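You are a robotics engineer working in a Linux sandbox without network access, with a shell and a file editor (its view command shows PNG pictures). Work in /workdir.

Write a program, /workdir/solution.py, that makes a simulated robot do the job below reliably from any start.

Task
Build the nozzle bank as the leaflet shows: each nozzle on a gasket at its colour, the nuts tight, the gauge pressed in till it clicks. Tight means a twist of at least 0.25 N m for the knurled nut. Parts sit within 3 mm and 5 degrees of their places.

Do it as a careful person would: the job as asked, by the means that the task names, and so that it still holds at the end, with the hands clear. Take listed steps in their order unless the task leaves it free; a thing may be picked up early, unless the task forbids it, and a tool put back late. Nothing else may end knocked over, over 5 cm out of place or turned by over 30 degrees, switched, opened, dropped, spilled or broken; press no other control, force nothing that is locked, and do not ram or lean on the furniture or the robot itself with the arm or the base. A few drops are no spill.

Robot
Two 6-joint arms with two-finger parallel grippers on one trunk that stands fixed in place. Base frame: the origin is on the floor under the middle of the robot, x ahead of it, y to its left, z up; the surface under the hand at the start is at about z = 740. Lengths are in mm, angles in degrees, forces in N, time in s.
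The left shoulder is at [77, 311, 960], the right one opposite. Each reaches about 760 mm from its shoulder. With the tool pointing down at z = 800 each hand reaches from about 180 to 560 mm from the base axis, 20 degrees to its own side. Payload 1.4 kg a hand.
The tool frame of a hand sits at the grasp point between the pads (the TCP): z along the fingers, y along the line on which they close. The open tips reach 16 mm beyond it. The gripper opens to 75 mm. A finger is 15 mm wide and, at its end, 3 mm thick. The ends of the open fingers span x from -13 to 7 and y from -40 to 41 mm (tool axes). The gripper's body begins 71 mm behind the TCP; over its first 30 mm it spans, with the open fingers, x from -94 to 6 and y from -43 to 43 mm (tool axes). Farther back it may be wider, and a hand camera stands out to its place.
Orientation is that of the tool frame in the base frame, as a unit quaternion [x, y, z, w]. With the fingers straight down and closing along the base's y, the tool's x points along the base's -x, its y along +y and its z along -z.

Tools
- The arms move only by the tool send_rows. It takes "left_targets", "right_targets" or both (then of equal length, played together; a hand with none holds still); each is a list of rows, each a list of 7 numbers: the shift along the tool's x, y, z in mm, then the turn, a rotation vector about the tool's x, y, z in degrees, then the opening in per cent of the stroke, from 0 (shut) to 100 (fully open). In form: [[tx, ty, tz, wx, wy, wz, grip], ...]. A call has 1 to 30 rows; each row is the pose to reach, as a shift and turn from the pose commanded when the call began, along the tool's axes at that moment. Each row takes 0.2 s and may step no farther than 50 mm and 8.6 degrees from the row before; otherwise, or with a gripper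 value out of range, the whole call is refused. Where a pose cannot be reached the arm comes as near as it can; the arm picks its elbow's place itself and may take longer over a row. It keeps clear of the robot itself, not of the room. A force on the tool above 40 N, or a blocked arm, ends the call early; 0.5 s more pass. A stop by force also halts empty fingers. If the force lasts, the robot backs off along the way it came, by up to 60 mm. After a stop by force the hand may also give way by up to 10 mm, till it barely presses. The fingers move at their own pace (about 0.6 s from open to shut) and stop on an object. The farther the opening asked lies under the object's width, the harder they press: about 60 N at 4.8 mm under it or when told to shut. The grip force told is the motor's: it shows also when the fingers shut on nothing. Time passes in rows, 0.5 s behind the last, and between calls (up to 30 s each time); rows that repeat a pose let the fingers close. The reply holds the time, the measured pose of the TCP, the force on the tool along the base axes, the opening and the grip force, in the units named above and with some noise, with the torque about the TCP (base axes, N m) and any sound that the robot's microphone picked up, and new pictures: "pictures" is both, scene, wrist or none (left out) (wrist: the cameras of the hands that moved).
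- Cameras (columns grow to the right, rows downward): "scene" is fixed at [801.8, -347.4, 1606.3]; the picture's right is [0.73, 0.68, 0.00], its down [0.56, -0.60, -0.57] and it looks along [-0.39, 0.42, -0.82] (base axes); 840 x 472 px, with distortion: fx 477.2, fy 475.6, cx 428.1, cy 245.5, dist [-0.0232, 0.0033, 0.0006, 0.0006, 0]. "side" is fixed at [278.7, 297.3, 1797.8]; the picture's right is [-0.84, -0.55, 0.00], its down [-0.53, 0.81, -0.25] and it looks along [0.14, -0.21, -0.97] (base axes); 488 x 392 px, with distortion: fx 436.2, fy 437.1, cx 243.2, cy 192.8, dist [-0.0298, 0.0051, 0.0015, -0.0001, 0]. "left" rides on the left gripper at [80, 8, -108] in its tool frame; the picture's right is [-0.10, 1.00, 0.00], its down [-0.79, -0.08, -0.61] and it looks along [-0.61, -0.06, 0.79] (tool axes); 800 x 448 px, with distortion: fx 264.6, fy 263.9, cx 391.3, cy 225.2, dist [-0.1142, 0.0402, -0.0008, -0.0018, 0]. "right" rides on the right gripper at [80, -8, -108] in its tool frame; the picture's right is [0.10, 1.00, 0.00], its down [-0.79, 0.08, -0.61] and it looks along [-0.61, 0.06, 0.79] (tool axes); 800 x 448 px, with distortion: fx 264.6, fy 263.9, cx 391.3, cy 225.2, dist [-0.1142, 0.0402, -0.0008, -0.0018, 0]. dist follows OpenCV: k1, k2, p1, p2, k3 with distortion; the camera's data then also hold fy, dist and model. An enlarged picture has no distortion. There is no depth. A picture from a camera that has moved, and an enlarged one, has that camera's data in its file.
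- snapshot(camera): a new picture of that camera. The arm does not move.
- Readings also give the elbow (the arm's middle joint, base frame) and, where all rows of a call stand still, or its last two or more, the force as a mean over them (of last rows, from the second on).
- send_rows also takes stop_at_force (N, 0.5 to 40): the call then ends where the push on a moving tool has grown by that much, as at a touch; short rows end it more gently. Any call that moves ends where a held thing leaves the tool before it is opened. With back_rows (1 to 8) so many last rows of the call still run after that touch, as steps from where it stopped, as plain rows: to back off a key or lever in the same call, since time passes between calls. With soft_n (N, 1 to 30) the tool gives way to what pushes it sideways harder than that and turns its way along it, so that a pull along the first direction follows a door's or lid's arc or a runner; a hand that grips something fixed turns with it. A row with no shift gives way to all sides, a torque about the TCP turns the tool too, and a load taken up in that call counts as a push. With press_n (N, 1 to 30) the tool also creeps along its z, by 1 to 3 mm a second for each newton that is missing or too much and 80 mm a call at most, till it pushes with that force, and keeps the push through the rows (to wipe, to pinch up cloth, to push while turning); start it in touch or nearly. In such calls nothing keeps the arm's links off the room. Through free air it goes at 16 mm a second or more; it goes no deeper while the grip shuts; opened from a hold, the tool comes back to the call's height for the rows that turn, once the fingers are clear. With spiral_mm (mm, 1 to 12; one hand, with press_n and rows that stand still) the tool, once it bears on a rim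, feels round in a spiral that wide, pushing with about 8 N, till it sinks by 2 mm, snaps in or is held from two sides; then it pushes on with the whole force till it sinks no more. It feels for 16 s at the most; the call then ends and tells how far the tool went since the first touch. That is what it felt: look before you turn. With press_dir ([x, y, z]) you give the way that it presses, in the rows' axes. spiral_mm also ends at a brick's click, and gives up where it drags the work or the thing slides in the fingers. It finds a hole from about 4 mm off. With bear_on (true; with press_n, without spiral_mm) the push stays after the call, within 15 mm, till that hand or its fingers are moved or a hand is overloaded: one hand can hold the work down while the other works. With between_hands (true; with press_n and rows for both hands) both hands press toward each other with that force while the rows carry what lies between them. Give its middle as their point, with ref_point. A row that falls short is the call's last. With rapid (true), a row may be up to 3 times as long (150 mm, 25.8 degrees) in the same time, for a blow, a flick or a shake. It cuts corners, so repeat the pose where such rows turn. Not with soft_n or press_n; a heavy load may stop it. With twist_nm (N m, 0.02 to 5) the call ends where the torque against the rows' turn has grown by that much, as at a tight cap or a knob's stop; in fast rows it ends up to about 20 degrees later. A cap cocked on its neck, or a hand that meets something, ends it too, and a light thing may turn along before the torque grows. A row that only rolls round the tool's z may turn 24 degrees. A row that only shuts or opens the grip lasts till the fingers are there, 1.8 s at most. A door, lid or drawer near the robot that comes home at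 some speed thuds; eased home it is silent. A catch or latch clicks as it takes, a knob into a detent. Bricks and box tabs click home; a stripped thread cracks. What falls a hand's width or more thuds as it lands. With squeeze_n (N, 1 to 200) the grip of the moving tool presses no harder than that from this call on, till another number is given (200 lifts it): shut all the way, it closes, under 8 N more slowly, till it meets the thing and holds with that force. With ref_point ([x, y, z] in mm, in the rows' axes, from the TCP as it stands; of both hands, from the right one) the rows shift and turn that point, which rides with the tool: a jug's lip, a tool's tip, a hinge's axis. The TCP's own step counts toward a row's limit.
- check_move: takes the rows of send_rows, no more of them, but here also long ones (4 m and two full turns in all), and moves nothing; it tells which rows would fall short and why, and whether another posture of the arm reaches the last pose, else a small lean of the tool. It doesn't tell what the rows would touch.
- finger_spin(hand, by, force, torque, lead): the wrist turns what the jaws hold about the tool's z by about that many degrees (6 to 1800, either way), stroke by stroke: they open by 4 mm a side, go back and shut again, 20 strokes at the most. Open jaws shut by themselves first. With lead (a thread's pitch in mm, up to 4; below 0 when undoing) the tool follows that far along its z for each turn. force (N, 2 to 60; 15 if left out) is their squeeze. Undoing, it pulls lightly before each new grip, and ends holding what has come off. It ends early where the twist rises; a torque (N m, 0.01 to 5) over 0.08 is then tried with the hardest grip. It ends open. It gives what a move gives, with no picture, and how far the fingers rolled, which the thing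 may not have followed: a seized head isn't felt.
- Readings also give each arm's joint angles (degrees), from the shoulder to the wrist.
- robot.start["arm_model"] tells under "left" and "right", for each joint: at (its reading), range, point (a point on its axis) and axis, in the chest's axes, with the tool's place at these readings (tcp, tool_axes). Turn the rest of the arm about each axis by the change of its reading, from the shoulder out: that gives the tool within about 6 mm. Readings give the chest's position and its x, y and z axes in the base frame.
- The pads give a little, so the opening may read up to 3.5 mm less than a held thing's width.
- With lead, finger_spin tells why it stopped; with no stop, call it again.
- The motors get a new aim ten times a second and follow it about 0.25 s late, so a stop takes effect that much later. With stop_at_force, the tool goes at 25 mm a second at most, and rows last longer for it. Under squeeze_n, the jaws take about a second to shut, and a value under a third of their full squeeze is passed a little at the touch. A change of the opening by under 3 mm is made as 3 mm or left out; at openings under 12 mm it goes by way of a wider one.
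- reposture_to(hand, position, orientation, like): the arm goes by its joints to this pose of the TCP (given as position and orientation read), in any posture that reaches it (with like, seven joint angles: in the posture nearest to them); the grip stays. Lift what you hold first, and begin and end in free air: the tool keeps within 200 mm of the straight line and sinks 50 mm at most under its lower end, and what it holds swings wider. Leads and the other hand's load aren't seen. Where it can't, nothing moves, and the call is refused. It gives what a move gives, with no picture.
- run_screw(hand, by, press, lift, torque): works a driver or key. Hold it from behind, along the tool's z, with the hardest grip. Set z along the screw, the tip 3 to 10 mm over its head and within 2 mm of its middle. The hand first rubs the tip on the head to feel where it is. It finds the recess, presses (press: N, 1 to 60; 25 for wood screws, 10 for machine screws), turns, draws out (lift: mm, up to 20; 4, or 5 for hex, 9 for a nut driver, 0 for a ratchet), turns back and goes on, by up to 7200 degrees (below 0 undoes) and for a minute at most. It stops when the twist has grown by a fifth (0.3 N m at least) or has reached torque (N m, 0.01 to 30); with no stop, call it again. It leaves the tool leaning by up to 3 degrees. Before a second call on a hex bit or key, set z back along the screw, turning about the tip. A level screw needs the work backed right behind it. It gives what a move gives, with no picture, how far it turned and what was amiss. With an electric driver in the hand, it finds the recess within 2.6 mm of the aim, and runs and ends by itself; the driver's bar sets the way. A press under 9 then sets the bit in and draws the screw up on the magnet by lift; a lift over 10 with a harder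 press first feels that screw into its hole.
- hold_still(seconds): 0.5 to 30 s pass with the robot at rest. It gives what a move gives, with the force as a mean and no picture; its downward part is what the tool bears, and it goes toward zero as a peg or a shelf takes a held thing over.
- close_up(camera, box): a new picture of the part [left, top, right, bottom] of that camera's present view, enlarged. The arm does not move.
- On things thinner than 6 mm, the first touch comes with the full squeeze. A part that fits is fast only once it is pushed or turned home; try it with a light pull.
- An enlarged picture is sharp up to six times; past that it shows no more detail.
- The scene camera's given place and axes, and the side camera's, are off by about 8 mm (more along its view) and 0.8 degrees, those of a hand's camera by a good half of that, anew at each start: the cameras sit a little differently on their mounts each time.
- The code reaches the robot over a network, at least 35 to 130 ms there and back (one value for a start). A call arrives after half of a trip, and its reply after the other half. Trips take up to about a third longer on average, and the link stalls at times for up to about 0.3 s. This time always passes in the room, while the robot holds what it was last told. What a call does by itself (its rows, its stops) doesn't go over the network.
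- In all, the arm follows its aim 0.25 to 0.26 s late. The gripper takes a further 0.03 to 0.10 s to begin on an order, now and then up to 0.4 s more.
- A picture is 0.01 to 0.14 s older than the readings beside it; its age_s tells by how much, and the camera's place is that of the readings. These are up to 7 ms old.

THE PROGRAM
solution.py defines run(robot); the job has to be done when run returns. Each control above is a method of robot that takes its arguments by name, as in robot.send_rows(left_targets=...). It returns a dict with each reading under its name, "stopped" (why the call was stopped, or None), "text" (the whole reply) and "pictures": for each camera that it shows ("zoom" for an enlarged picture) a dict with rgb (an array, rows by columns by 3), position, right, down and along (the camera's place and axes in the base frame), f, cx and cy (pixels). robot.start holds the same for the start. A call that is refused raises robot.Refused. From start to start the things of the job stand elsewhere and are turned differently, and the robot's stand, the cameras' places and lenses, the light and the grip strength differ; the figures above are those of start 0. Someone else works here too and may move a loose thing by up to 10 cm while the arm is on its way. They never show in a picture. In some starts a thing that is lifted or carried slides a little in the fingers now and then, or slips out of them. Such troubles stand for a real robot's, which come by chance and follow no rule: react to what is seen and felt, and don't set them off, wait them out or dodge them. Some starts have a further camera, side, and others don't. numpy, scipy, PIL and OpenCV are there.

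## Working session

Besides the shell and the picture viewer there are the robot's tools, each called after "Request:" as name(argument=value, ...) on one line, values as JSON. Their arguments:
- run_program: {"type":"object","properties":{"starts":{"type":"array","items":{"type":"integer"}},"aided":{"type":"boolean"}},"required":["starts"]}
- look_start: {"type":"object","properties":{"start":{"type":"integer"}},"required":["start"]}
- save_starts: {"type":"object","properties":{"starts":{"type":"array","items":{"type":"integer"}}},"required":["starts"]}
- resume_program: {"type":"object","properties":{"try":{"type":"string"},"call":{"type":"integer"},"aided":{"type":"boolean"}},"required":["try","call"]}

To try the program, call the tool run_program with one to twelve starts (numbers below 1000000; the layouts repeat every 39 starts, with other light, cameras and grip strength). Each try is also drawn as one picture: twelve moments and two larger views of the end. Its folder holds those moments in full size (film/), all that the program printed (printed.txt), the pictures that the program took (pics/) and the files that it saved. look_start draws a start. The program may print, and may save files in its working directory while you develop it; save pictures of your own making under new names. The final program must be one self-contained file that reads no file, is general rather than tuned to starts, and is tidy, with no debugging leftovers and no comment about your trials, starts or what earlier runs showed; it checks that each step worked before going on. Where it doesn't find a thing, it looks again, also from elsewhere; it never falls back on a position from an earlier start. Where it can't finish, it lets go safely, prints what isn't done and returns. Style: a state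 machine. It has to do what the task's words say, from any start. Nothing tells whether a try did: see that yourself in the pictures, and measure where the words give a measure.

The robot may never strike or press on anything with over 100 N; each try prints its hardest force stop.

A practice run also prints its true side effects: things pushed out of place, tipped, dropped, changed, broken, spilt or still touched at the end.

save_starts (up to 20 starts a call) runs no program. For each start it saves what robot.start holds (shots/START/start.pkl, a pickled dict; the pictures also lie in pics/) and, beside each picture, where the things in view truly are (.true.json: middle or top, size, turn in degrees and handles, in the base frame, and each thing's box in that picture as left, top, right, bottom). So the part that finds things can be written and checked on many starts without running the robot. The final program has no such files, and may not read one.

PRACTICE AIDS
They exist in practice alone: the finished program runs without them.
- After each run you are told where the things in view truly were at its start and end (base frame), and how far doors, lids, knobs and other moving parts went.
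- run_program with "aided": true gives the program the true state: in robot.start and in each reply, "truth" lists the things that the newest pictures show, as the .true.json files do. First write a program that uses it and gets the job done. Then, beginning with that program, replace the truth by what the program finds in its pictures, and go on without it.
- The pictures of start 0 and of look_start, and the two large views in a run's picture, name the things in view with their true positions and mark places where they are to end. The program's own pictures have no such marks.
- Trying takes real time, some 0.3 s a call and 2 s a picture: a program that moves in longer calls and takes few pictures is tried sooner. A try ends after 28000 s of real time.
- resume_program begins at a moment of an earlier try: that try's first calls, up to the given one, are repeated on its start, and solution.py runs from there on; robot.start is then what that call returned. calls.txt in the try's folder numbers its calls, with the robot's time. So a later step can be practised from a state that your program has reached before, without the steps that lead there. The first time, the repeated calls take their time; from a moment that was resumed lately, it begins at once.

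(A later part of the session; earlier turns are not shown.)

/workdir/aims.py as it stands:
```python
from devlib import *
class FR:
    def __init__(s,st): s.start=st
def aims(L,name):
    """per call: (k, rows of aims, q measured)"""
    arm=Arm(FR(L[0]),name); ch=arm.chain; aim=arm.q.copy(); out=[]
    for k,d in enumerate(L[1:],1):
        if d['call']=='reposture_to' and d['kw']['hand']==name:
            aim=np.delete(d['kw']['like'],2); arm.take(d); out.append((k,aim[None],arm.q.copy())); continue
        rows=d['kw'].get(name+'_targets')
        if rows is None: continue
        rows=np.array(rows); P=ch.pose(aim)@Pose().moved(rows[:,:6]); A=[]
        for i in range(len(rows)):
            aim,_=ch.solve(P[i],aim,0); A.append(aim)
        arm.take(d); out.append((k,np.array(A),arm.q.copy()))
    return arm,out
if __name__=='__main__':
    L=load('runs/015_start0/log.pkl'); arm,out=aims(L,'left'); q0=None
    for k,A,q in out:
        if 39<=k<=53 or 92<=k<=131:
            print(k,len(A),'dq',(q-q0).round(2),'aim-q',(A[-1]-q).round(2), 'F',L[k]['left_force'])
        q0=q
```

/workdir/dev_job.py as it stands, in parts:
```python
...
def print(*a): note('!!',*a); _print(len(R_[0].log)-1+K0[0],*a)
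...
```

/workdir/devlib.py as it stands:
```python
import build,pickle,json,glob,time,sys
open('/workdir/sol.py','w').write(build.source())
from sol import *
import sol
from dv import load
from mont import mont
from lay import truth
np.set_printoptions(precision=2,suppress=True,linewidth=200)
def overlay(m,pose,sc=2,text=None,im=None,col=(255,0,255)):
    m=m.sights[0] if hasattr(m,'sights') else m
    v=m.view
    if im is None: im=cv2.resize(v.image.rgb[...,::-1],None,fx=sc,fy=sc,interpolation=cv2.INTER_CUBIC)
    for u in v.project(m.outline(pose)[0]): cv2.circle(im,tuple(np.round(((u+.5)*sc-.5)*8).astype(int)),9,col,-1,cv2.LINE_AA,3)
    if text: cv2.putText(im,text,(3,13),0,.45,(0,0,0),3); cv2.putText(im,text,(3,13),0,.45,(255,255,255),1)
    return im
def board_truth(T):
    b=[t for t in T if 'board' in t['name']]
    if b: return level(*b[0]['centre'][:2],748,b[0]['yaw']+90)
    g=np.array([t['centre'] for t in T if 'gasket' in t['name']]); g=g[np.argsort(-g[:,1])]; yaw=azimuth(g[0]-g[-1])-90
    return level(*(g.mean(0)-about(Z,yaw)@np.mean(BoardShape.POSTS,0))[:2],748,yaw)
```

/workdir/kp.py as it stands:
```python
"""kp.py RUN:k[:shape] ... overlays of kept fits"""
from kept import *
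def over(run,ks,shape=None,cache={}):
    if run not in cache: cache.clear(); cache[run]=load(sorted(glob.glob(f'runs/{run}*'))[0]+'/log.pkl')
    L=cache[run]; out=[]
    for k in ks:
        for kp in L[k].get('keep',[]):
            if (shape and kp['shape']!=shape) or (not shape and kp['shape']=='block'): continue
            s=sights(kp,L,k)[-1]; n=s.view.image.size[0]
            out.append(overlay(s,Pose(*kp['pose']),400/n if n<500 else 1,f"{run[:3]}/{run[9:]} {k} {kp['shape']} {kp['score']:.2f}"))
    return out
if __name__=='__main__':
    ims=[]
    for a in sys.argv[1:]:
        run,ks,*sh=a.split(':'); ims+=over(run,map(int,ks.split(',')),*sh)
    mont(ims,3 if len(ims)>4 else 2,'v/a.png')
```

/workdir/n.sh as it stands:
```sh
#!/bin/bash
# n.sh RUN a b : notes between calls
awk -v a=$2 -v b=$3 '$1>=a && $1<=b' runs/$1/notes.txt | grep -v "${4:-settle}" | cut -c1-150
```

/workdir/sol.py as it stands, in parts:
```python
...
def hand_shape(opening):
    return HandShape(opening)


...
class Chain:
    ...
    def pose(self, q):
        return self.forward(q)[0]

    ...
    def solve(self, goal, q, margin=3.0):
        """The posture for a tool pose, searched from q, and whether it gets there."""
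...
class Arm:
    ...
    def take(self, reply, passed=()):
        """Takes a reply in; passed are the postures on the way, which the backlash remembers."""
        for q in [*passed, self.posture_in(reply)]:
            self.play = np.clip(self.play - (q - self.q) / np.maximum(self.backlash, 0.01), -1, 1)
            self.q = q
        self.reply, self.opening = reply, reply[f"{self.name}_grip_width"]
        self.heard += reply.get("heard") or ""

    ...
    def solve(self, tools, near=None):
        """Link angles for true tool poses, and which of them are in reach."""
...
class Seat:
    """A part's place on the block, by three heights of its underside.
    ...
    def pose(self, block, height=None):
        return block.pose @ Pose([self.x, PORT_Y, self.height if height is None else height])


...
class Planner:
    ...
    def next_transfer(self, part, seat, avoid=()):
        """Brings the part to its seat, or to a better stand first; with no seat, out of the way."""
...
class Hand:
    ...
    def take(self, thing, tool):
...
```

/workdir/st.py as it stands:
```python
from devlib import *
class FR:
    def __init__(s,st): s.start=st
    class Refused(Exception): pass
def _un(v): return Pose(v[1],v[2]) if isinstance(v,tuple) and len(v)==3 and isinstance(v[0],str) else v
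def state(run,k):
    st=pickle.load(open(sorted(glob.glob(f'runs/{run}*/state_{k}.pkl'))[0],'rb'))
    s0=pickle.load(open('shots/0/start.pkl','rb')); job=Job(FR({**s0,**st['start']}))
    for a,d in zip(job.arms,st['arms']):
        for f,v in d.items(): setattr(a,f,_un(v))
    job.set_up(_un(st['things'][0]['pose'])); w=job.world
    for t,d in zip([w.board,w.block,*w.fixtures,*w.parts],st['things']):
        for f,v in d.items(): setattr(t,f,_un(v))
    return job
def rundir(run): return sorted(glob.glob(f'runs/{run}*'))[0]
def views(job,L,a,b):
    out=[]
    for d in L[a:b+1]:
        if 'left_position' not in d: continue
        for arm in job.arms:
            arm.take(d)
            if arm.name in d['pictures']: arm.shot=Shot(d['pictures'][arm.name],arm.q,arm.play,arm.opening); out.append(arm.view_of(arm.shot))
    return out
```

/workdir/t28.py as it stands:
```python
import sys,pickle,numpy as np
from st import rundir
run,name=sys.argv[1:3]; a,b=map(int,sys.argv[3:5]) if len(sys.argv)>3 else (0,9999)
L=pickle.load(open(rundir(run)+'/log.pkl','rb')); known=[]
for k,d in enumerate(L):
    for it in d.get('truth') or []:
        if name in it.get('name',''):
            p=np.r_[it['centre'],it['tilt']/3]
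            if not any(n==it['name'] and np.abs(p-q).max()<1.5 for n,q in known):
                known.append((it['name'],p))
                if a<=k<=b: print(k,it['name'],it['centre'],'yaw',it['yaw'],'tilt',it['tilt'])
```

```bash
cd /workdir && ./n.sh 028_start27 38 420 'fit block\|fit beam\|settle'
```

```text
38   missing [] [9, 9]
38 SLIDE_BLOCK 
45   round right block 0 [-0.9 -0.2  1.4]
47   shut 31.3 52.7
47   to [514.  -96.8 749.4] 65
52   left block [521.8 -90.  750.2] 62
52 SLIDE_BLOCK 
59   round right block 0 [-0.2  0.6 -1. ]
61   shut 31.3 52.9
61   to [501.8 -90.  750.2] 62
66   left block [505.8 -88.5 750.9] 61
66 FETCH_BLOCK 
72   round right block 0 [ 0.1 -0.  -0.4]
74   shut 31.3 53.6
74   to [276. -56. 740.] 82
77   lifted 809.5 [504.7 -93.  804.6] 1.2 [20.1 58.8 44.3 76.7 90.3 84.7] 15.941332218747402
84   left block [273.1 -55.2 740.1] 82
84 PICK gasket
87   fit gasket 0.71 1.00 [ 0.9 -0.1  1.2 -0.3 -2.  -0. ]
91   round left gasket 0 [1.3 0.4 1.3]
93   shut 28.1 14.1
94 !! Setback: the left arm was stopped: stopped in row 4 (left hand): the held thing left the tool; the commanded pose is now the measured one
94 RECOVER gasket
98 SURVEY 
135   missing [] [9, 9]
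135 INSPECT gasket
135 PICK gasket
138   fit gasket 0.70 1.00 [ 1.4 -0.1  1.1 -0.  -2.5 -0. ]
146   round left gasket 0 [-2.9 -0.9 -1.8]
148   shut 28.7 9.2
149 FIT gasket
152   fit gasket 0.66 1.00 [-1.7  0.   0.6  1.5 -1.8 -0. ]
162   height 56.2
162   insert red True [0.5 1.9 6.2]
167   fit gasket 0.25 0.64 [-0.  -0.2 -2.3  2.5 -1.  -0. ]
167   sits gasket red False False
167   fit gasket 0.70 0.99 [ -1.9   1.7  -2.4  -2.9 -21.5   0. ]
167 !! Setback: the gasket does not sit on its place
167 RECOVER gasket
169 PICK gasket
171   fit gasket 0.67 1.00 [ 0.3 -0.3  0.9 -3.7 -4.1 -1.3]
176   round left gasket 10 [-0.6  0.5  1.1]
178   shut 28.4 9.4
179 FIT gasket
182   fit gasket 0.61 1.00 [-1.4  0.   1.2  2.5 -4.3  1. ]
188   height 55.2
188   insert red True [-0.4 -0.4  5.2]
193   fit gasket 0.74 0.93 [-0.6 -0.   2.  -0.8 -2.6 -0. ]
193   sits gasket red True False
193 PICK gasket
195   fit gasket 0.71 1.00 [-0.  -1.9  1.3 -0.3 -1.7 -0. ]
198   round left gasket 0 [ 0.2  0.2 -0.1]
200   shut 28.1 14.2
201 FIT gasket
204   fit gasket 0.63 1.00 [-0.9 -0.  -0.9  5.3 -1.2  0.8]
214   height 54.0
214   insert green True [-0.4 -0.4  4. ]
219   fit gasket 0.58 0.92 [ 0.1 -0.1 -0.4 -0.5  0.1  0. ]
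219   sits gasket green True False
219 PICK gasket
222   fit gasket 0.73 1.00 [ 0.4  1.1  1.3  0.1 -2.2 -0. ]
225   round right gasket 0 [ 1.2 -0.2  1.5]
227   shut 28.4 6.9
228 FIT gasket
231   fit gasket 0.65 1.00 [-0.2  0.4 -0.2  0.4 -0.6 -0. ]
236   height 51.5
236   insert blue True [0.  0.2 1.5]
241   fit gasket 0.66 0.92 [ 0.4 -0.3 -0.4 -0.3 -0.4 -0. ]
241   sits gasket blue True False
241 PICK gasket
243   fit gasket 0.71 1.00 [-0.2 -0.3  1.  -0.1 -2.2 -0. ]
245   round right gasket 0 [ 0.3 -0.4  1.7]
247   shut 28.1 12.6
248 FIT gasket
251   fit gasket 0.65 1.00 [-1.6  0.2 -1.3  5.8 -1.  -0.8]
255   height 52.0
255   insert yellow True [0.4 0.2 2. ]
260   fit gasket 0.61 0.92 [ 0.1 -0.3 -0.6 -0.1 -0.5 -0. ]
260   sits gasket yellow True False
260 PICK red nozzle
263   fit red 0.60 1.00 [ 1.1  0.1  0.1  0.1 -0.1  0. ]
267   round left red nozzle 0 [0.2 0.3 0.9]
269   shut 19.1 16.0
270 FIT red nozzle
273   fit red 0.51 1.00 [ 0.1  0.3 -1.3 -0.1 -0.8  0. ]
277   height 53.3
277   insert red True [ 0.1 -0.1 -0.4]
282   fit red 0.53 1.00 [ 0.5 -0.1  0.3 -0.4 -2.3  0. ]
282   sits red nozzle red True False
282 PICK green nozzle
284   fit green 0.59 1.00 [ 2.9  1.  -1.4 -0.   0.1 -0.1]
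288   round left green nozzle 15 [-0.9 -0.8  0.9]
290   shut 19.7 15.7
291 !! Setback: the left arm was stopped: stopped in row 6 (left hand): the held thing left the tool; the commanded pose is now the measured one
291 RECOVER green nozzle
295 SURVEY 
332   missing ['blue nozzle'] [9, 9]
332 INSPECT green nozzle
335   fit gasket 0.56 0.92 [ 0.  -0.4 -0.8  0.6  0.1  0. ]
335   sits gasket yellow True False
339   fit blue 0.07 0.99 [-1.1 -0.2 -2.4  0.2  2.3 -0. ]
339   sits blue nozzle blue False False
339   fit blue 0.36 1.00 [ -5.    2.6  -2.9  -5.4 -16.2   0.6]
339   fit gasket 0.60 0.90 [ 0.2 -0.5  0.1 -0.2  0.3 -0. ]
339   sits gasket blue True False
342   fit gasket 0.56 0.92 [ 0.2 -0.2 -0.8 -0.5 -0.3 -0. ]
342   sits gasket green True False
345   fit red 0.48 1.00 [-0.5  0.2 -0.9  0.3  0.7 -0. ]
345   sits red nozzle red True False
345 PICK green nozzle
347   fit green 0.50 1.00 [ 1.9 -1.  -0.2 -0.1 -0.5  1.6]
352 !! Setback: the left arm was stopped: stopped in row 5 (left hand): the force on the tool passed its limit at 42 N (the readings are from after th
352 RECOVER green nozzle
354 PICK green nozzle
356   fit green 0.51 1.00 [ 1.   0.6 -0.4  0.   0.   0.1]
359 !! Setback: the left arm was stopped: stopped in row 5 (left hand): the force on the tool passed its limit at 43 N (the readings are from after th
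359 RECOVER green nozzle
361 SURVEY 
398   missing [] [9, 9]
398 INSPECT green nozzle
401   fit gasket 0.57 0.92 [ 0.  -0.4 -0.7  0.2 -0.6  0. ]
401   sits gasket yellow True False
404   fit gasket 0.65 0.92 [ 0.3 -0.4 -0.6  0.5  0.1  0. ]
404   sits gasket blue True False
408   fit gasket 0.62 0.74 [ 0.2 -0.1 -1.4  0.2 -0.5  0. ]
408   sits gasket green True False
411   fit red 0.53 1.00 [-0.3 -0.1 -0.1 -0.6 -1.1 -0. ]
411   sits red nozzle red True False
411 PICK green nozzle
413   fit green 0.52 1.00 [ 1.9 -1.5 -0.2  0.   0.4  0.1]
420   round left green nozzle 1 [1.4 0.2 0.7]
```

```bash
cd /workdir && python3 t28.py 028_start27 'nozzle' 280 430; python3 t28.py 028_start27 'gasket' 84 200;  python3 t28.py 028_start27 'block' 84 430; cat calls.py | head -30; python3 calls.py 028_start27:left:345:360; python3 kp.py 028_start27:347,356,413 028_start26:220,289,417
```

```text
291 green nozzle [329.0, 235.0, 752.0] yaw 83.0 tilt 97
362 blue nozzle [310.0, 194.0, 761.0] yaw -103.0 tilt 0
422 green nozzle [329.0, 233.0, 752.0] yaw 83.0 tilt 97
423 green nozzle [334.0, 232.0, 772.0] yaw 83.0 tilt 98
424 green nozzle [403.0, 321.0, 782.0] yaw -1.0 tilt 94
426 green nozzle [408.0, 321.0, 761.0] yaw -1.0 tilt 94
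93 white gasket [401.0, 170.0, 759.0] yaw -90.0 tilt 1
149 white gasket [396.0, 175.0, 774.0] yaw -89.0 tilt 2
150 white gasket [298.0, 73.0, 814.0] yaw -96.0 tilt 1
153 white gasket [299.0, 74.0, 812.0] yaw -96.0 tilt 2
154 white gasket [300.0, 74.0, 809.0] yaw -96.0 tilt 2
155 white gasket [298.0, 75.0, 808.0] yaw -96.0 tilt 2
156 white gasket [298.0, 75.0, 810.0] yaw -96.0 tilt 2
157 white gasket [301.0, 74.0, 811.0] yaw -96.0 tilt 2
162 white gasket [298.0, 75.0, 802.0] yaw -96.0 tilt 1
164 white gasket [298.0, 75.0, 799.0] yaw -99.0 tilt 31
179 white gasket [295.0, 77.0, 816.0] yaw -97.0 tilt 29
180 white gasket [299.0, 75.0, 818.0] yaw -96.0 tilt 5
183 white gasket [302.0, 74.0, 809.0] yaw -96.0 tilt 1
188 white gasket [301.0, 74.0, 800.0] yaw -96.0 tilt 2
190 white gasket [302.0, 73.0, 792.0] yaw -97.0 tilt 0
200 white gasket [400.0, 109.0, 761.0] yaw -91.0 tilt 6
import pickle,sys,numpy as np
from devlib import *
from aims import aims
def dump(run,name,a,b):
    L=pickle.load(open(sorted(glob.glob(f'runs/{run}*'))[0]+'/log.pkl','rb'))
    for d in L: d.setdefault('pictures',{})
    arm,out=aims([d for d in L],name)
    np.set_printoptions(precision=1)
    for k,A,q in out:
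        if a<=k<=b:
            d=L[k]; print(k,len(A),'q',q,'aim-q',A[-1]-q,'p',d[name+'_position'],'F',d[name+'_force'],'M',d[name+'_moment'],'w',d[name+'_grip_width'],(d['stopped'] or '')[:50],d.get('heard') or '')
if __name__=='__main__':
    for s in sys.argv[1:]:
        run,name,a,b=s.split(':'); print('==',s); dump(run,name,int(a),int(b))
== 028_start27:left:345:360
346 10 q [ 11.7  22.5 120.4  38.8  88.9   8.1] aim-q [ 0.5  0.6  0.8 -1.  -0.   0.3] p [318.6, 236.8, 805.9] F [0.8, -0.9, 2.0] M [0.04, 0.1, 0.01] w 45.2  
347 1 q [ 11.7  22.5 120.4  38.8  88.9   8.1] aim-q [ 0.5  0.6  0.8 -1.  -0.   0.3] p [318.5, 236.8, 805.9] F [-0.2, -0.3, 1.6] M [0.04, 0.08, 0.01] w 45.2  
348 5 q [ 11.5  23.7 121.2  36.8  88.3   9.1] aim-q [ 0.4  3.2  1.5 -4.2  0.4  0.9] p [317.8, 235.6, 796.8] F [-1.2, 2.4, 15.7] M [-0.35, -0.06, -0.02] w 44.9  
349 5 q [ 11.2  23.9 121.2  36.7  87.9   9. ] aim-q [ 0.8  5.1  2.3 -7.   0.9  1. ] p [318.0, 235.6, 796.2] F [-2.2, 4.1, 26.3] M [-0.53, -0.01, -0.06] w 44.7  
350 5 q [ 11.   24.4 121.4  36.7  87.6   8.9] aim-q [ 1.1  6.1  2.6 -9.   1.5  1.3] p [314.8, 236.2, 793.5] F [1.1, 5.6, 31.4] M [-0.75, -0.1, -0.02] w 44.7  
351 5 q [ 11.2  24.8 121.2  36.9  87.6   8.9] aim-q [  1.    6.6   2.9 -10.4   1.6   1.5] p [314.0, 235.9, 792.6] F [-0.8, 6.1, 35.3] M [-0.79, -0.15, -0.06] w 44.7  
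352 5 q [ 10.8  24.3 120.4  39.3  86.8   8.2] aim-q [  1.5   7.9   3.7 -13.7   2.6   2.3] p [311.6, 236.2, 799.3] F [-0.1, -0.2, 2.2] M [-0.02, 0.12, -0.03] w 45.2 stopped in row 5 (left hand): the force on the too 
353 9 q [ 10.8  21.6 119.1  42.9  86.8   8.2] aim-q [  1.7   5.2   4.2 -11.    2.5   2.4] p [312.7, 236.1, 817.2] F [1.1, 0.9, -4.4] M [-0.1, -0.09, -0.03] w 45.2  
354 1 q [ 10.7  25.1 119.3  38.   86.6   8.3] aim-q [ 0.5  1.7  1.3 -2.   0.8  0.6] p [322.4, 233.7, 797.2] F [0.1, -0.5, 0.1] M [-0.07, -0.03, 0.01] w 44.9 stopped (left hand): the force on the tool passed  
355 2 q [ 11.8  24.6 119.8  37.4  88.5   9.7] aim-q [ 1.1  2.6  2.8 -5.3  1.7  1.4] p [322.6, 233.2, 797.2] F [5.3, 2.3, 8.6] M [-0.33, 0.07, -0.05] w 44.9  
356 1 q [ 11.8  24.6 119.8  37.4  88.5   9.7] aim-q [ 1.1  2.6  2.8 -5.3  1.7  1.4] p [322.5, 233.2, 797.4] F [4.6, 1.5, 8.3] M [-0.3, 0.16, -0.04] w 44.9  
357 5 q [ 11.2  24.3 120.6  36.4  87.5   8.9] aim-q [  1.4   7.7   3.7 -10.4   2.5   1.7] p [321.7, 233.7, 795.9] F [0.7, 5.0, 29.9] M [-0.65, 0.02, -0.01] w 44.7  
358 5 q [ 11.   24.9 121.   36.1  87.    8.6] aim-q [  1.4   8.6   4.6 -12.8   3.3   2. ] p [318.3, 234.5, 792.0] F [2.7, 5.4, 36.7] M [-0.8, 0.01, -0.1] w 44.7  
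359 5 q [ 10.9  24.  120.7  39.   86.5   8.5] aim-q [  1.5  10.5   5.3 -17.2   4.3   2.3] p [311.2, 234.5, 799.5] F [0.6, 0.4, 2.1] M [-0.01, 0.12, -0.01] w 45.2 stopped in row 5 (left hand): the force on the too 
360 9 q [ 11.   21.4 119.3  41.9  86.6   8.6] aim-q [  1.7   7.4   6.3 -13.9   4.1   2.4] p [315.8, 233.4, 816.8] F [-0.6, 0.1, -2.1] M [-0.12, -0.05, -0.05] w 45.2  
```

View /workdir/v/a.png

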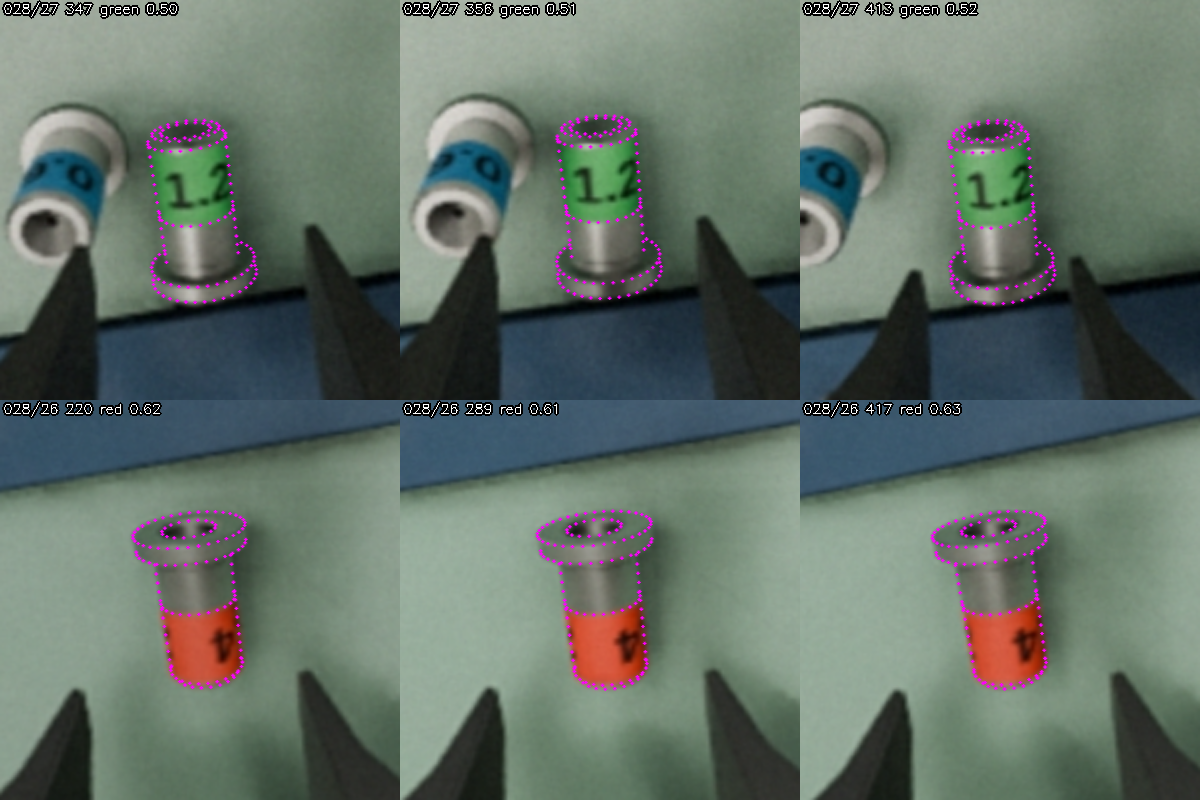

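```bash
cd /workdir && python3 calls.py 028_start26:left:219:236 | cut -c1-220; ./n.sh 028_start26 414 445 'fit block'; python3 - <<'E'
from st import *
job=state('028_start26',218); w=job.world; p=[n for n in w.nozzles if 'red' in n.name][0]
t=job.planner.next_transfer(p,Seat('red',p.shape)); print(p.pose.p,p.pose.axis,t.take.p,180-t.take.tilt,t.take.R[:,1],t.cost,t.arm.solve(t.take)[0],t.seat)
print(t.take(hand_shape(33).fingers)[:,2].min(), t.take(hand_shape(45).fingers)[:,2].min(),t.take(hand_shape(45).body)[:,2].min())
E
```

```text
== 028_start26:left:219:236
219 24 q [-26.7  58.9  60.8  50.7  73.5  57.8] aim-q [-0.1  1.9 -1.2  0.3 -0.4 -0.5] p [546.4, 451.8, 803.7] F [3.6, 2.0, 1.4] M [-0.02, 0.13, 0.01] w 44.7  
220 1 q [-26.8  58.9  60.8  50.7  73.5  57.8] aim-q [-0.   1.9 -1.2  0.3 -0.4 -0.5] p [546.1, 452.4, 803.5] F [0.5, -0.4, 2.2] M [-0.04, 0.09, 0.08] w 44.7  
221 6 q [-25.9  63.4  58.5  48.7  73.6  59.6] aim-q [ 0.2  1.1 -1.  -0.4  0.4  0.5] p [555.4, 447.9, 776.3] F [-6.2, -3.0, 0.9] M [-0.03, 0.03, -0.05] w 44.7  
222 5 q [-26.3  64.2  56.9  49.   73.7  59.5] aim-q [ 0.3  0.6  0.3 -0.9  0.4  0.4] p [558.0, 453.5, 776.2] F [-5.2, -2.1, 1.0] M [-0.02, 0.0, -0.1] w 44.7  
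223 5 q [-26.2  63.6  59.   48.   73.6  59.7] aim-q [ 0.3  0.7 -0.7 -0.3  0.5  0.2] p [554.2, 450.3, 772.4] F [-5.3, -1.8, 1.0] M [-0.05, 0.01, -0.04] w 44.7  
224 5 q [-26.2  63.4  59.3  47.4  73.6  59.5] aim-q [ 0.3  0.9 -1.2  0.4  0.5  0.4] p [554.9, 450.9, 772.7] F [-0.3, 0.7, 0.3] M [-0.09, 0.05, -0.08] w 44.7  
225 6 q [-25.8  65.9  57.2  47.2  73.6  59.9] aim-q [ 0.4  1.7 -1.  -0.9  0.8  0.6] p [559.9, 448.7, 760.7] F [-8.9, -3.6, 3.4] M [0.01, 0.02, -0.05] w 44.9  
226 6 q [-26.2  63.2  59.   48.2  73.6  59.3] aim-q [ 0.2  1.2 -0.9 -0.3  0.4  0.5] p [554.4, 450.2, 775.9] F [-7.9, -3.8, 1.6] M [-0.05, 0.06, -0.06] w 44.7  
227 5 q [-26.2  63.4  58.7  47.8  73.8  59.5] aim-q [ 0.1  1.2 -0.9  0.   0.3  0.4] p [556.5, 451.6, 775.1] F [-6.0, -3.5, 2.1] M [-0.04, 0.06, -0.08] w 44.7  
228 5 q [-26.4  63.8  58.2  48.5  73.8  59.6] aim-q [ 0.3  0.7 -0.  -0.8  0.3  0.3] p [555.0, 452.8, 774.1] F [-5.1, -1.5, 0.5] M [-0.05, 0.01, -0.08] w 44.7  
229 5 q [-26.3  63.3  58.9  48.1  73.9  59.5] aim-q [ 0.2  1.  -0.6 -0.4  0.3  0.4] p [554.5, 451.9, 774.8] F [-7.6, -2.8, 0.8] M [-0.07, 0.02, -0.02] w 44.7  
230 8 q [-25.9  66.   57.   47.7  73.9  60. ] aim-q [ 0.6  2.2 -1.  -1.8  0.2  0.7] p [558.1, 450.0, 760.3] F [-9.8, -3.3, 5.5] M [0.09, 0.01, -0.02] w 44.9  
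231 6 q [-26.2  63.5  59.1  48.   73.6  59.4] aim-q [ 0.2  0.9 -0.7 -0.3  0.5  0.5] p [554.0, 450.2, 773.4] F [-3.7, -1.2, 0.4] M [-0.02, 0.04, -0.07] w 44.7  
232 5 q [-26.2  63.5  58.4  48.4  73.9  59.6] aim-q [ 0.2  0.9 -0.4 -0.5  0.3  0.3] p [555.7, 452.2, 775.7] F [-5.4, -2.0, 1.3] M [-0.04, 0.02, -0.04] w 44.7  
233 5 q [-26.2  63.3  58.6  48.1  73.6  59.4] aim-q [ 0.2  1.1 -0.4 -0.4  0.6  0.5] p [555.9, 451.6, 776.7] F [-5.5, -2.9, 1.3] M [-0.09, 0.0, -0.05] w 44.7  
234 5 q [-26.4  63.5  58.8  48.2  73.5  59.4] aim-q [ 0.3  0.9 -0.4 -0.6  0.7  0.5] p [554.0, 451.7, 773.9] F [-4.9, -1.6, 1.5] M [-0.04, 0.05, -0.07] w 44.7  
235 8 q [-25.9  67.   55.   49.4  73.5  59.9] aim-q [ 0.6  2.1  0.1 -3.4  0.9  0.8] p [558.7, 448.8, 760.3] F [-15.5, -5.7, 8.0] M [0.1, 0.0, -0.07] w 44.9  
236 9 q [-25.9  66.3  56.1  49.2  73.5  59.9] aim-q [ 0.3 -1.4  0.5 -0.3  0.8  0.4] p [556.8, 448.2, 762.3] F [7.2, 4.1, -2.5] M [-0.05, -0.03, -0.03] w 44.7  
414   fit gasket 0.61 0.92 [-0.2 -0.2  1.1 -1.3  1.1 -0. ]
414   sits gasket red True False
414 PICK red nozzle
417   fit red 0.63 1.00 [ 1.1  1.  -0.6 -0.4  0.1  1.8]
420   settle [-0.8  0.   0.  -0.2  0.4  0.1]
423   settle [-0.2 -0.6 -0.9 -0.1  0.4  0. ]
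426   settle [-0.7 -0.3  0.1  0.  -0.   0. ]
427   round left red nozzle 21 [-0.6  0.7  4.9]
429   shut 19.2 15.1
430 SET_DOWN red nozzle
432   fit red 0.46 1.00 [ 0.8 -0.2 -0.1 -0.   0.8 -0.7]
437   fit red 0.61 1.00 [-2.3 -0.3 -0.2 -0.7  0.  -1. ]
437 PICK red nozzle
439   fit red 0.52 1.00 [-0.   0.4 -1.1 -0.7  0.  -0.3]
441   settle [-0.1 -0.4  0.2  0.4 -0.2 -0. ]
443   settle [-0.1 -0.6  0.3  0.2 -0.1 -0. ]
445   settle [ 0.4 -0.6  1.   0.4 -0.4  0.2]
[557.9  429.27 754.92] [ 0.12  0.99 -0.12] [558.49 460.79 760.07] 21.142174463307526 [-0.94  0.07 -0.34] 2.498530253903365 [-25.68  67.16  56.05  47.2   73.48  58.74] None
738.2030206914038 736.1661960291535 787.5976689568627
```

```bash
cd /workdir && python3 calls.py 028_start22:right:121:133 028_start17:left:191:200  028_start27:left:87:95 028_start27:left:152:163 | cut -c1-220; python3 t28.py 028_start22 gasket 120 140;  python3 t28.py 028_start17 gasket 180 300
```

```text
== 028_start22:right:121:133
121 1 q [29.9 60.9 49.6 68.7 88.6 32.6] aim-q [ 0.4  1.6 -1.8  0.4 -0.4  0.4] p [451.3, -42.7, 818.5] F [-7.4, -4.4, 0.2] M [-0.03, -0.01, 0.04] w 54.1  
122 6 q [29.8 64.2 53.1 63.3 88.9 32.3] aim-q [ 0.4  0.9  0.  -0.5 -0.   0.3] p [448.5, -46.7, 776.2] F [-0.4, -0.8, 0.9] M [-0.05, 0.05, 0.06] w 54.1  
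123 5 q [29.8 64.5 51.4 63.8 88.8 32.1] aim-q [ 0.4  1.   0.9 -0.7  0.3  0.5] p [453.7, -43.7, 781.0] F [-0.2, -1.2, 1.9] M [0.02, 0.08, 0.02] w 54.1  
124 5 q [30.1 64.5 54.3 62.4 88.9 32.6] aim-q [ 0.2  0.7 -1.   0.2  0.1  0. ] p [444.7, -46.1, 769.2] F [3.5, 0.8, 0.6] M [0.05, 0.07, 0.02] w 54.1  
125 6 q [30.  64.5 53.  63.3 88.9 32.6] aim-q [ 0.2  0.8 -0.7 -0.1  0.2  0.1] p [447.1, -44.9, 774.8] F [2.1, 1.4, 0.4] M [0.01, 0.09, 0.01] w 54.1  
126 6 q [29.9 64.5 52.  63.6 89.  32.6] aim-q [ 0.4  0.9 -0.1 -0.2  0.1  0.1] p [451.9, -44.2, 778.7] F [2.4, 0.8, 1.4] M [0.01, 0.08, 0.03] w 54.1  
127 5 q [30.  64.2 52.3 63.6 88.9 32.6] aim-q [ 0.3  1.1 -0.2 -0.3  0.2  0.1] p [450.3, -43.6, 779.3] F [0.2, -1.3, 2.6] M [0.01, 0.04, 0.04] w 54.1  
128 4 q [30.  65.1 52.4 62.9 88.9 32.6] aim-q [ 0.2  0.8  0.3 -0.8  0.3 -0.2] p [450.0, -43.8, 771.7] F [-2.9, -2.4, 1.4] M [-0.02, 0.1, 0.02] w 54.1  
129 2 q [30.  65.1 51.3 63.4 89.  32.6] aim-q [ 0.2  0.5 -0.4  0.2  0.1  0.1] p [453.1, -42.0, 776.1] F [-10.0, -6.1, 0.1] M [0.04, -0.06, 0.05] w 54.1  
130 3 q [30.  65.3 50.3 64.1 89.4 32.5] aim-q [ 0.3  0.3  0.5 -0.4 -0.3  0.2] p [455.1, -43.0, 778.1] F [5.0, 2.2, 2.8] M [-0.04, 0.07, 0.01] w 9.9  
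131 2 q [30.  65.4 48.6 64.8 89.5 32.5] aim-q [0.2 0.4 0.2 0.1 0.  0.1] p [459.8, -40.1, 784.4] F [10.2, 6.5, 0.3] M [-0.03, 0.05, 0.03] w 0.0 stopped in row 2 (right hand): the held thing left 
132 2 q [30.  65.4 47.8 65.4 89.4 32.5] aim-q [ 0.5  0.9 -0.5  0.3  0.2  0.3] p [461.0, -39.0, 787.9] F [-7.2, -3.6, 0.0] M [0.02, -0.08, 0.1] w 0.0  
133 3 q [30.1 65.4 47.5 65.6 89.5 32.5] aim-q [ 0.4  0.9 -0.3  0.1  0.1  0.3] p [460.9, -38.5, 788.8] F [-5.9, -3.5, 0.3] M [0.03, -0.06, 0.0] w 13.0  
== 028_start17:left:191:200
192 5 q [51.4 63.1 45.8 77.6 88.1 57.5] aim-q [ 0.2  1.5 -0.5 -0.3  0.4  0.2] p [311.1, -83.2, 821.7] F [2.3, -0.5, 0.8] M [0.02, 0.1, -0.04] w 27.6  
193 5 q [51.2 63.9 44.7 77.9 88.1 57.3] aim-q [ 0.3  1.1  0.4 -0.7  0.4  0.4] p [313.7, -83.6, 820.0] F [-1.6, 1.5, 0.9] M [0.04, 0.08, -0.03] w 27.6  
194 5 q [51.2 63.9 45.6 77.5 88.3 57.2] aim-q [ 0.4  1.  -0.2 -0.5  0.2  0.5] p [312.7, -81.0, 816.3] F [-4.4, 6.5, 1.2] M [0.01, 0.01, -0.06] w 27.6  
195 5 q [51.3 64.  44.3 78.1 88.6 57.6] aim-q [ 0.3  1.   0.8 -0.9  0.   0.1] p [314.7, -83.7, 820.6] F [-0.6, 0.5, 1.3] M [0.04, 0.09, 0.01] w 27.6  
196 5 q [51.3 64.  44.7 78.1 88.3 57.5] aim-q [ 0.4  0.9  0.8 -1.1  0.3  0.4] p [313.2, -82.8, 819.6] F [1.3, -0.6, 0.9] M [0.03, 0.08, -0.03] w 27.6  
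197 6 q [51.3 64.1 46.5 75.9 88.3 57.5] aim-q [ 0.4  1.4  0.6 -1.2  0.5  0.4] p [312.8, -83.1, 809.9] F [1.8, -2.0, 4.2] M [-0.06, -0.07, 0.0] w 27.6  
198 2 q [51.3 64.1 46.5 76.1 88.3 57.5] aim-q [ 0.3  0.2  0.2 -0.5  0.2  0.3] p [312.6, -82.3, 810.3] F [2.3, -2.0, 0.5] M [0.02, 0.0, 0.01] w 27.6  
199 3 q [51.3 64.1 46.5 76.1 88.3 57.5] aim-q [ 0.3  0.3  0.2 -0.6  0.2  0.3] p [312.5, -82.3, 810.4] F [2.2, -2.2, 0.6] M [0.04, 0.03, 0.01] w 41.7  
200 9 q [51.3 64.3 41.  81.5 88.3 57.5] aim-q [ 0.3 -0.3 -0.6  0.6  0.2  0.2] p [314.0, -83.7, 832.8] F [-0.6, 1.6, -1.7] M [-0.08, -0.07, -0.03] w 41.7  
== 028_start27:left:87:95
87 1 q [17.9 38.9 89.9 52.6 88.4 21.2] aim-q [ 0.1  1.5 -1.2 -0.2 -0.2  0.2] p [403.5, 167.1, 819.9] F [-1.6, 0.8, 1.2] M [0.05, 0.06, -0.06] w 53.9  
88 6 q [17.4 44.4 92.5 47.2 88.8 20.8] aim-q [ 0.3  0.5  0.1 -1.1 -0.1  0.1] p [395.7, 174.9, 774.3] F [-0.4, 0.6, 1.3] M [0.02, 0.05, 0.0] w 53.9  
89 6 q [17.6 44.7 90.9 46.9 88.6 20.8] aim-q [ 0.1  0.4  0.4 -0.2  0.3  0.1] p [405.0, 169.6, 776.8] F [-1.8, 0.6, 2.3] M [-0.02, 0.02, 0.0] w 53.9  
90 5 q [17.4 43.9 91.9 46.7 88.4 20.7] aim-q [ 0.4  0.6  0.2 -0.2  0.4  0.3] p [402.6, 171.6, 778.5] F [-1.6, 2.0, 0.4] M [-0.02, 0.02, -0.05] w 53.9  
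91 3 q [17.7 44.7 92.  45.9 88.8 20.8] aim-q [ 0.4  0.6  0.5 -0.5  0.5  0.6] p [402.6, 170.8, 772.7] F [0.2, 1.1, 1.6] M [-0.05, 0.08, -0.05] w 53.9  
92 2 q [17.7 44.7 91.6 46.2 88.8 20.8] aim-q [ 0.1 -0.  -0.6  0.4  0.1  0.1] p [403.9, 170.3, 774.0] F [-2.8, 1.7, -0.6] M [-0.03, -0.04, -0.02] w 53.9  
93 3 q [17.7 44.7 91.  46.7 88.8 20.8] aim-q [ 0.1 -0.   0.1 -0.1  0.1  0.1] p [405.7, 169.7, 776.1] F [-1.6, 1.0, -0.6] M [-0.04, 0.0, -0.04] w 28.1  
94 6 q [17.6 43.5 88.9 49.6 89.  20.8] aim-q [ 0.1 -2.  -1.1  2.1 -0.1  0. ] p [410.4, 169.3, 791.9] F [1.5, -0.9, 1.5] M [-0.03, 0.07, -0.03] w 0.0 stopped in row 4 (left hand): the held thing left  
95 2 q [17.7 43.5 88.1 50.1 89.  20.8] aim-q [ 0.2 -1.9 -1.3  2.3 -0.   0. ] p [412.8, 168.0, 794.8] F [2.6, 0.0, -1.4] M [-0.04, 0.07, 0.01] w 0.0  
== 028_start27:left:152:163
153 5 q [ 38.4  31.8 101.9  50.8  88.3  35.1] aim-q [ 0.3  0.9  0.4 -0.7  0.3  0.4] p [294.2, 75.3, 822.3] F [1.3, 0.4, 1.9] M [0.02, 0.09, -0.03] w 28.7  
154 5 q [ 38.5  32.5 101.5  50.7  88.5  35.2] aim-q [ 0.2  0.6  0.7 -0.7  0.1  0.3] p [295.1, 74.7, 819.5] F [0.2, 0.4, 2.1] M [0.03, 0.05, -0.06] w 28.7  
155 5 q [ 38.6  32.2 102.2  50.6  88.6  35.3] aim-q [ 0.2  0.8  0.1 -0.6  0.2  0.2] p [292.8, 76.6, 819.3] F [1.8, -1.0, 1.0] M [0.08, 0.08, -0.05] w 28.7  
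156 5 q [ 38.6  32.3 101.7  51.1  88.5  35.3] aim-q [ 0.   0.8  0.2 -0.9  0.3  0.1] p [292.7, 75.7, 820.4] F [-0.1, 1.8, 3.2] M [0.09, 0.15, -0.09] w 28.7  
157 5 q [ 38.5  32.3 101.2  51.2  88.5  35.2] aim-q [ 0.2  0.9  0.6 -1.   0.4  0.2] p [295.5, 74.8, 822.1] F [-0.2, 1.1, 1.0] M [-0.03, 0.02, -0.06] w 28.7  
158 5 q [ 38.3  32.1 101.7  50.9  88.6  35. ] aim-q [ 0.3  1.2  0.3 -0.8  0.2  0.4] p [295.7, 76.3, 821.5] F [1.3, -1.5, 2.1] M [0.04, 0.12, -0.01] w 28.7  
159 5 q [ 38.3  32.4 101.4  50.7  88.6  34.8] aim-q [ 0.3  1.   0.5 -0.7  0.2  0.6] p [296.7, 75.5, 820.4] F [-0.6, 0.5, 3.1] M [-0.01, 0.07, -0.03] w 28.7  
160 5 q [ 38.5  32.8 101.3  50.8  88.4  35.1] aim-q [ 0.2  0.6  0.8 -0.8  0.4  0.3] p [295.4, 74.3, 819.2] F [0.6, 0.5, 3.0] M [0.05, 0.09, -0.05] w 28.7  
161 5 q [ 38.5  32.5 101.9  50.7  88.4  35.3] aim-q [ 0.2  0.7  0.2 -0.6  0.3  0.1] p [293.2, 75.8, 818.5] F [3.6, -1.8, 1.5] M [0.12, 0.09, 0.0] w 28.7  
162 5 q [ 38.4  33.  102.6  49.3  88.5  35.2] aim-q [ 0.1  1.6  0.3 -1.6  0.5 -0.1] p [293.4, 77.0, 812.3] F [-0.3, -0.1, 4.4] M [0.06, 0.04, 0.06] w 28.7  
163 2 q [ 38.3  33.  102.6  49.6  88.5  35.2] aim-q [ 0.2  0.4  0.2 -0.5  0.3  0.1] p [293.0, 77.7, 813.0] F [-0.8, 0.8, -0.9] M [-0.03, -0.07, 0.0] w 28.7  
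186 white gasket [500.0, -1.0, 761.0] yaw -91.0 tilt 4
187 white gasket [498.0, 1.0, 777.0] yaw -91.0 tilt 5
188 white gasket [317.0, -70.0, 818.0] yaw 47.0 tilt 5
189 white gasket [311.0, -78.0, 816.0] yaw 57.0 tilt 4
192 white gasket [310.0, -81.0, 810.0] yaw 58.0 tilt 1
193 white gasket [313.0, -82.0, 808.0] yaw 58.0 tilt 1
194 white gasket [312.0, -79.0, 804.0] yaw 57.0 tilt 0
197 white gasket [312.0, -81.0, 798.0] yaw 58.0 tilt 0
199 white gasket [312.0, -81.0, 792.0] yaw 58.0 tilt 0
271 white gasket [496.0, -65.0, 774.0] yaw -89.0 tilt 2
272 white gasket [308.0, -151.0, 817.0] yaw -19.0 tilt 1
275 white gasket [310.0, -151.0, 808.0] yaw -19.0 tilt 3
276 white gasket [312.0, -150.0, 809.0] yaw -19.0 tilt 2
278 white gasket [312.0, -150.0, 799.0] yaw -19.0 tilt 2
280 white gasket [312.0, -151.0, 792.0] yaw -19.0 tilt 0
```

```bash
cd /workdir; wc -l src/*; cat mk.sh; cat src/a_base.py
```

```text
   138 src/a_base.py
   220 src/b_shapes.py
   295 src/c_vision.py
   303 src/d_arm.py
   181 src/e_world.py
   129 src/f_search.py
   296 src/g_plan.py
   417 src/h_skills.py
   227 src/i_job.py
  2206 total
#!/bin/bash
# mk.sh            dev build
# mk.sh RUN CALL   dev build that resumes
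cd /workdir; python3 build.py dev_rec.py dev_job.py
if [ -n "$1" ]; then python3 -c "
import glob,base64
f='runs/$1/state_$2.pkl'
open('solution.py','a').write('\nimport base64\nRESUME=($2,base64.b64decode(%r))\n'%base64.b64encode(open(f,'rb').read()))"; fi
python3 -c "import ast;ast.parse(open('/workdir/solution.py').read())"
"""Builds the nozzle bank: gaskets, nozzles, nuts and gauge on the manifold block.

Lengths are in mm, angles in degrees, forces in N and torques in N m. The world frame is
the robot's base frame, pinned to the board by the hand cameras.
"""
from collections import Counter, namedtuple
from contextlib import suppress
from functools import cached_property, lru_cache
from itertools import compress, product

import cv2
import numpy as np
from scipy.optimize import least_squares
from scipy.spatial.transform import Rotation

X, Y, Z = np.eye(3)
TABLE_Z, BOARD_Z = 740.0, 748.0
TABLE_FRONT = -405.0   # the table's near edge, from the middle of the board


class Setback(Exception):
    """A step did not work out; the state machine looks again and tries anew."""


# ---------------------------------------------------------------------------- geometry

def norm(v):
    return np.linalg.norm(v, axis=-1)


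def unit(v):
    v = np.asarray(v, float)
    return v / (norm(v)[..., None] + 1e-12)


def apply(matrix, v):
    return (matrix @ np.asarray(v, float)[..., None])[..., 0]


def transposed(matrix):
    return np.swapaxes(matrix, -1, -2)


def turn(vector):
    """Rotation matrix (or a stack of them) of a rotation vector in degrees."""
    vector = np.radians(vector)
    return Rotation.from_rotvec(vector.reshape(-1, 3)).as_matrix().reshape(vector.shape + (3,))


def turn_vector(matrix):
    vector = Rotation.from_matrix(matrix.reshape(-1, 3, 3)).as_rotvec()
    return np.degrees(vector).reshape(matrix.shape[:-1])


def about(axis, degrees):
    return turn(np.multiply.outer(degrees, axis))


def angle(a, b):
    return np.degrees(np.arccos(np.clip((unit(a) * unit(b)).sum(-1), -1, 1)))


def wrap(degrees):
    return (degrees + 180) % 360 - 180


def azimuth(v):
    return np.degrees(np.arctan2(v[..., 1], v[..., 0]))


def heading(degrees):
    return about(Z, degrees)[..., 0]


def swing(a, b):
    """The shortest rotation that takes direction a to direction b."""
    axis = np.cross(a, b)
    return turn(unit(axis if norm(axis) > 1e-9 else np.cross(a, X + 0.3 * Y)) * angle(a, b))


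def grid(*axes):
    """All combinations of the given values, one column per axis."""
    return np.stack(np.meshgrid(*axes, indexing="ij"), -1).reshape(-1, len(axes)).astype(float)


class Pose:
    """A rigid placement, or a stack of them: origin p and axes R."""

    def __init__(self, p=(0, 0, 0), R=np.eye(3)):
        p, R = np.asarray(p, float), np.asarray(R, float)
        stack = np.broadcast_shapes(p.shape[:-1], R.shape[:-2])
        self.p, self.R = np.broadcast_to(p, stack + (3,)), np.broadcast_to(R, stack + (3, 3))

    def __matmul__(self, other):
        return Pose(self.p + apply(self.R, other.p), self.R @ other.R)

    def __call__(self, points):
        origin = self.p if self.p.ndim == 1 else self.p[:, None]
        return np.asarray(points, float) @ transposed(self.R) + origin

    def __getitem__(self, index):
        return Pose(self.p[index], self.R[index])

    def inverse(self):
        return Pose(-apply(transposed(self.R), self.p), transposed(self.R))

    def shifted(self, shift):
        return Pose(self.p + shift, self.R)

    def moved(self, step, pivot=None):
        """Turned by step[3:] about the pivot (else its origin) and shifted by step[:3]."""
        pivot, rotation = self.p if pivot is None else pivot, turn(step[..., 3:])
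        return Pose(pivot + apply(rotation, self.p - pivot) + step[..., :3], rotation @ self.R)

    def minus(self, other):
        """The step that takes the other pose to this one."""
        return np.concatenate([self.p - other.p, turn_vector(self.R @ transposed(other.R))], -1)

    @property
    def axis(self):
        return self.R[..., 2]

    @property
    def yaw(self):
        return azimuth(self.R[..., 0])

    @property
    def tilt(self):
        return angle(self.axis, Z)


def level(x, y, z, yaw=0.0):
    return Pose([x, y, z], about(Z, yaw))


def tool_axes(yaw, tilt=0.0):
    """Fingers down with the hand camera facing along yaw; tilt leans the fingertips that way."""
    return about(Z, yaw) @ about(-Y, tilt) @ np.diag([-1.0, 1.0, -1.0])
```

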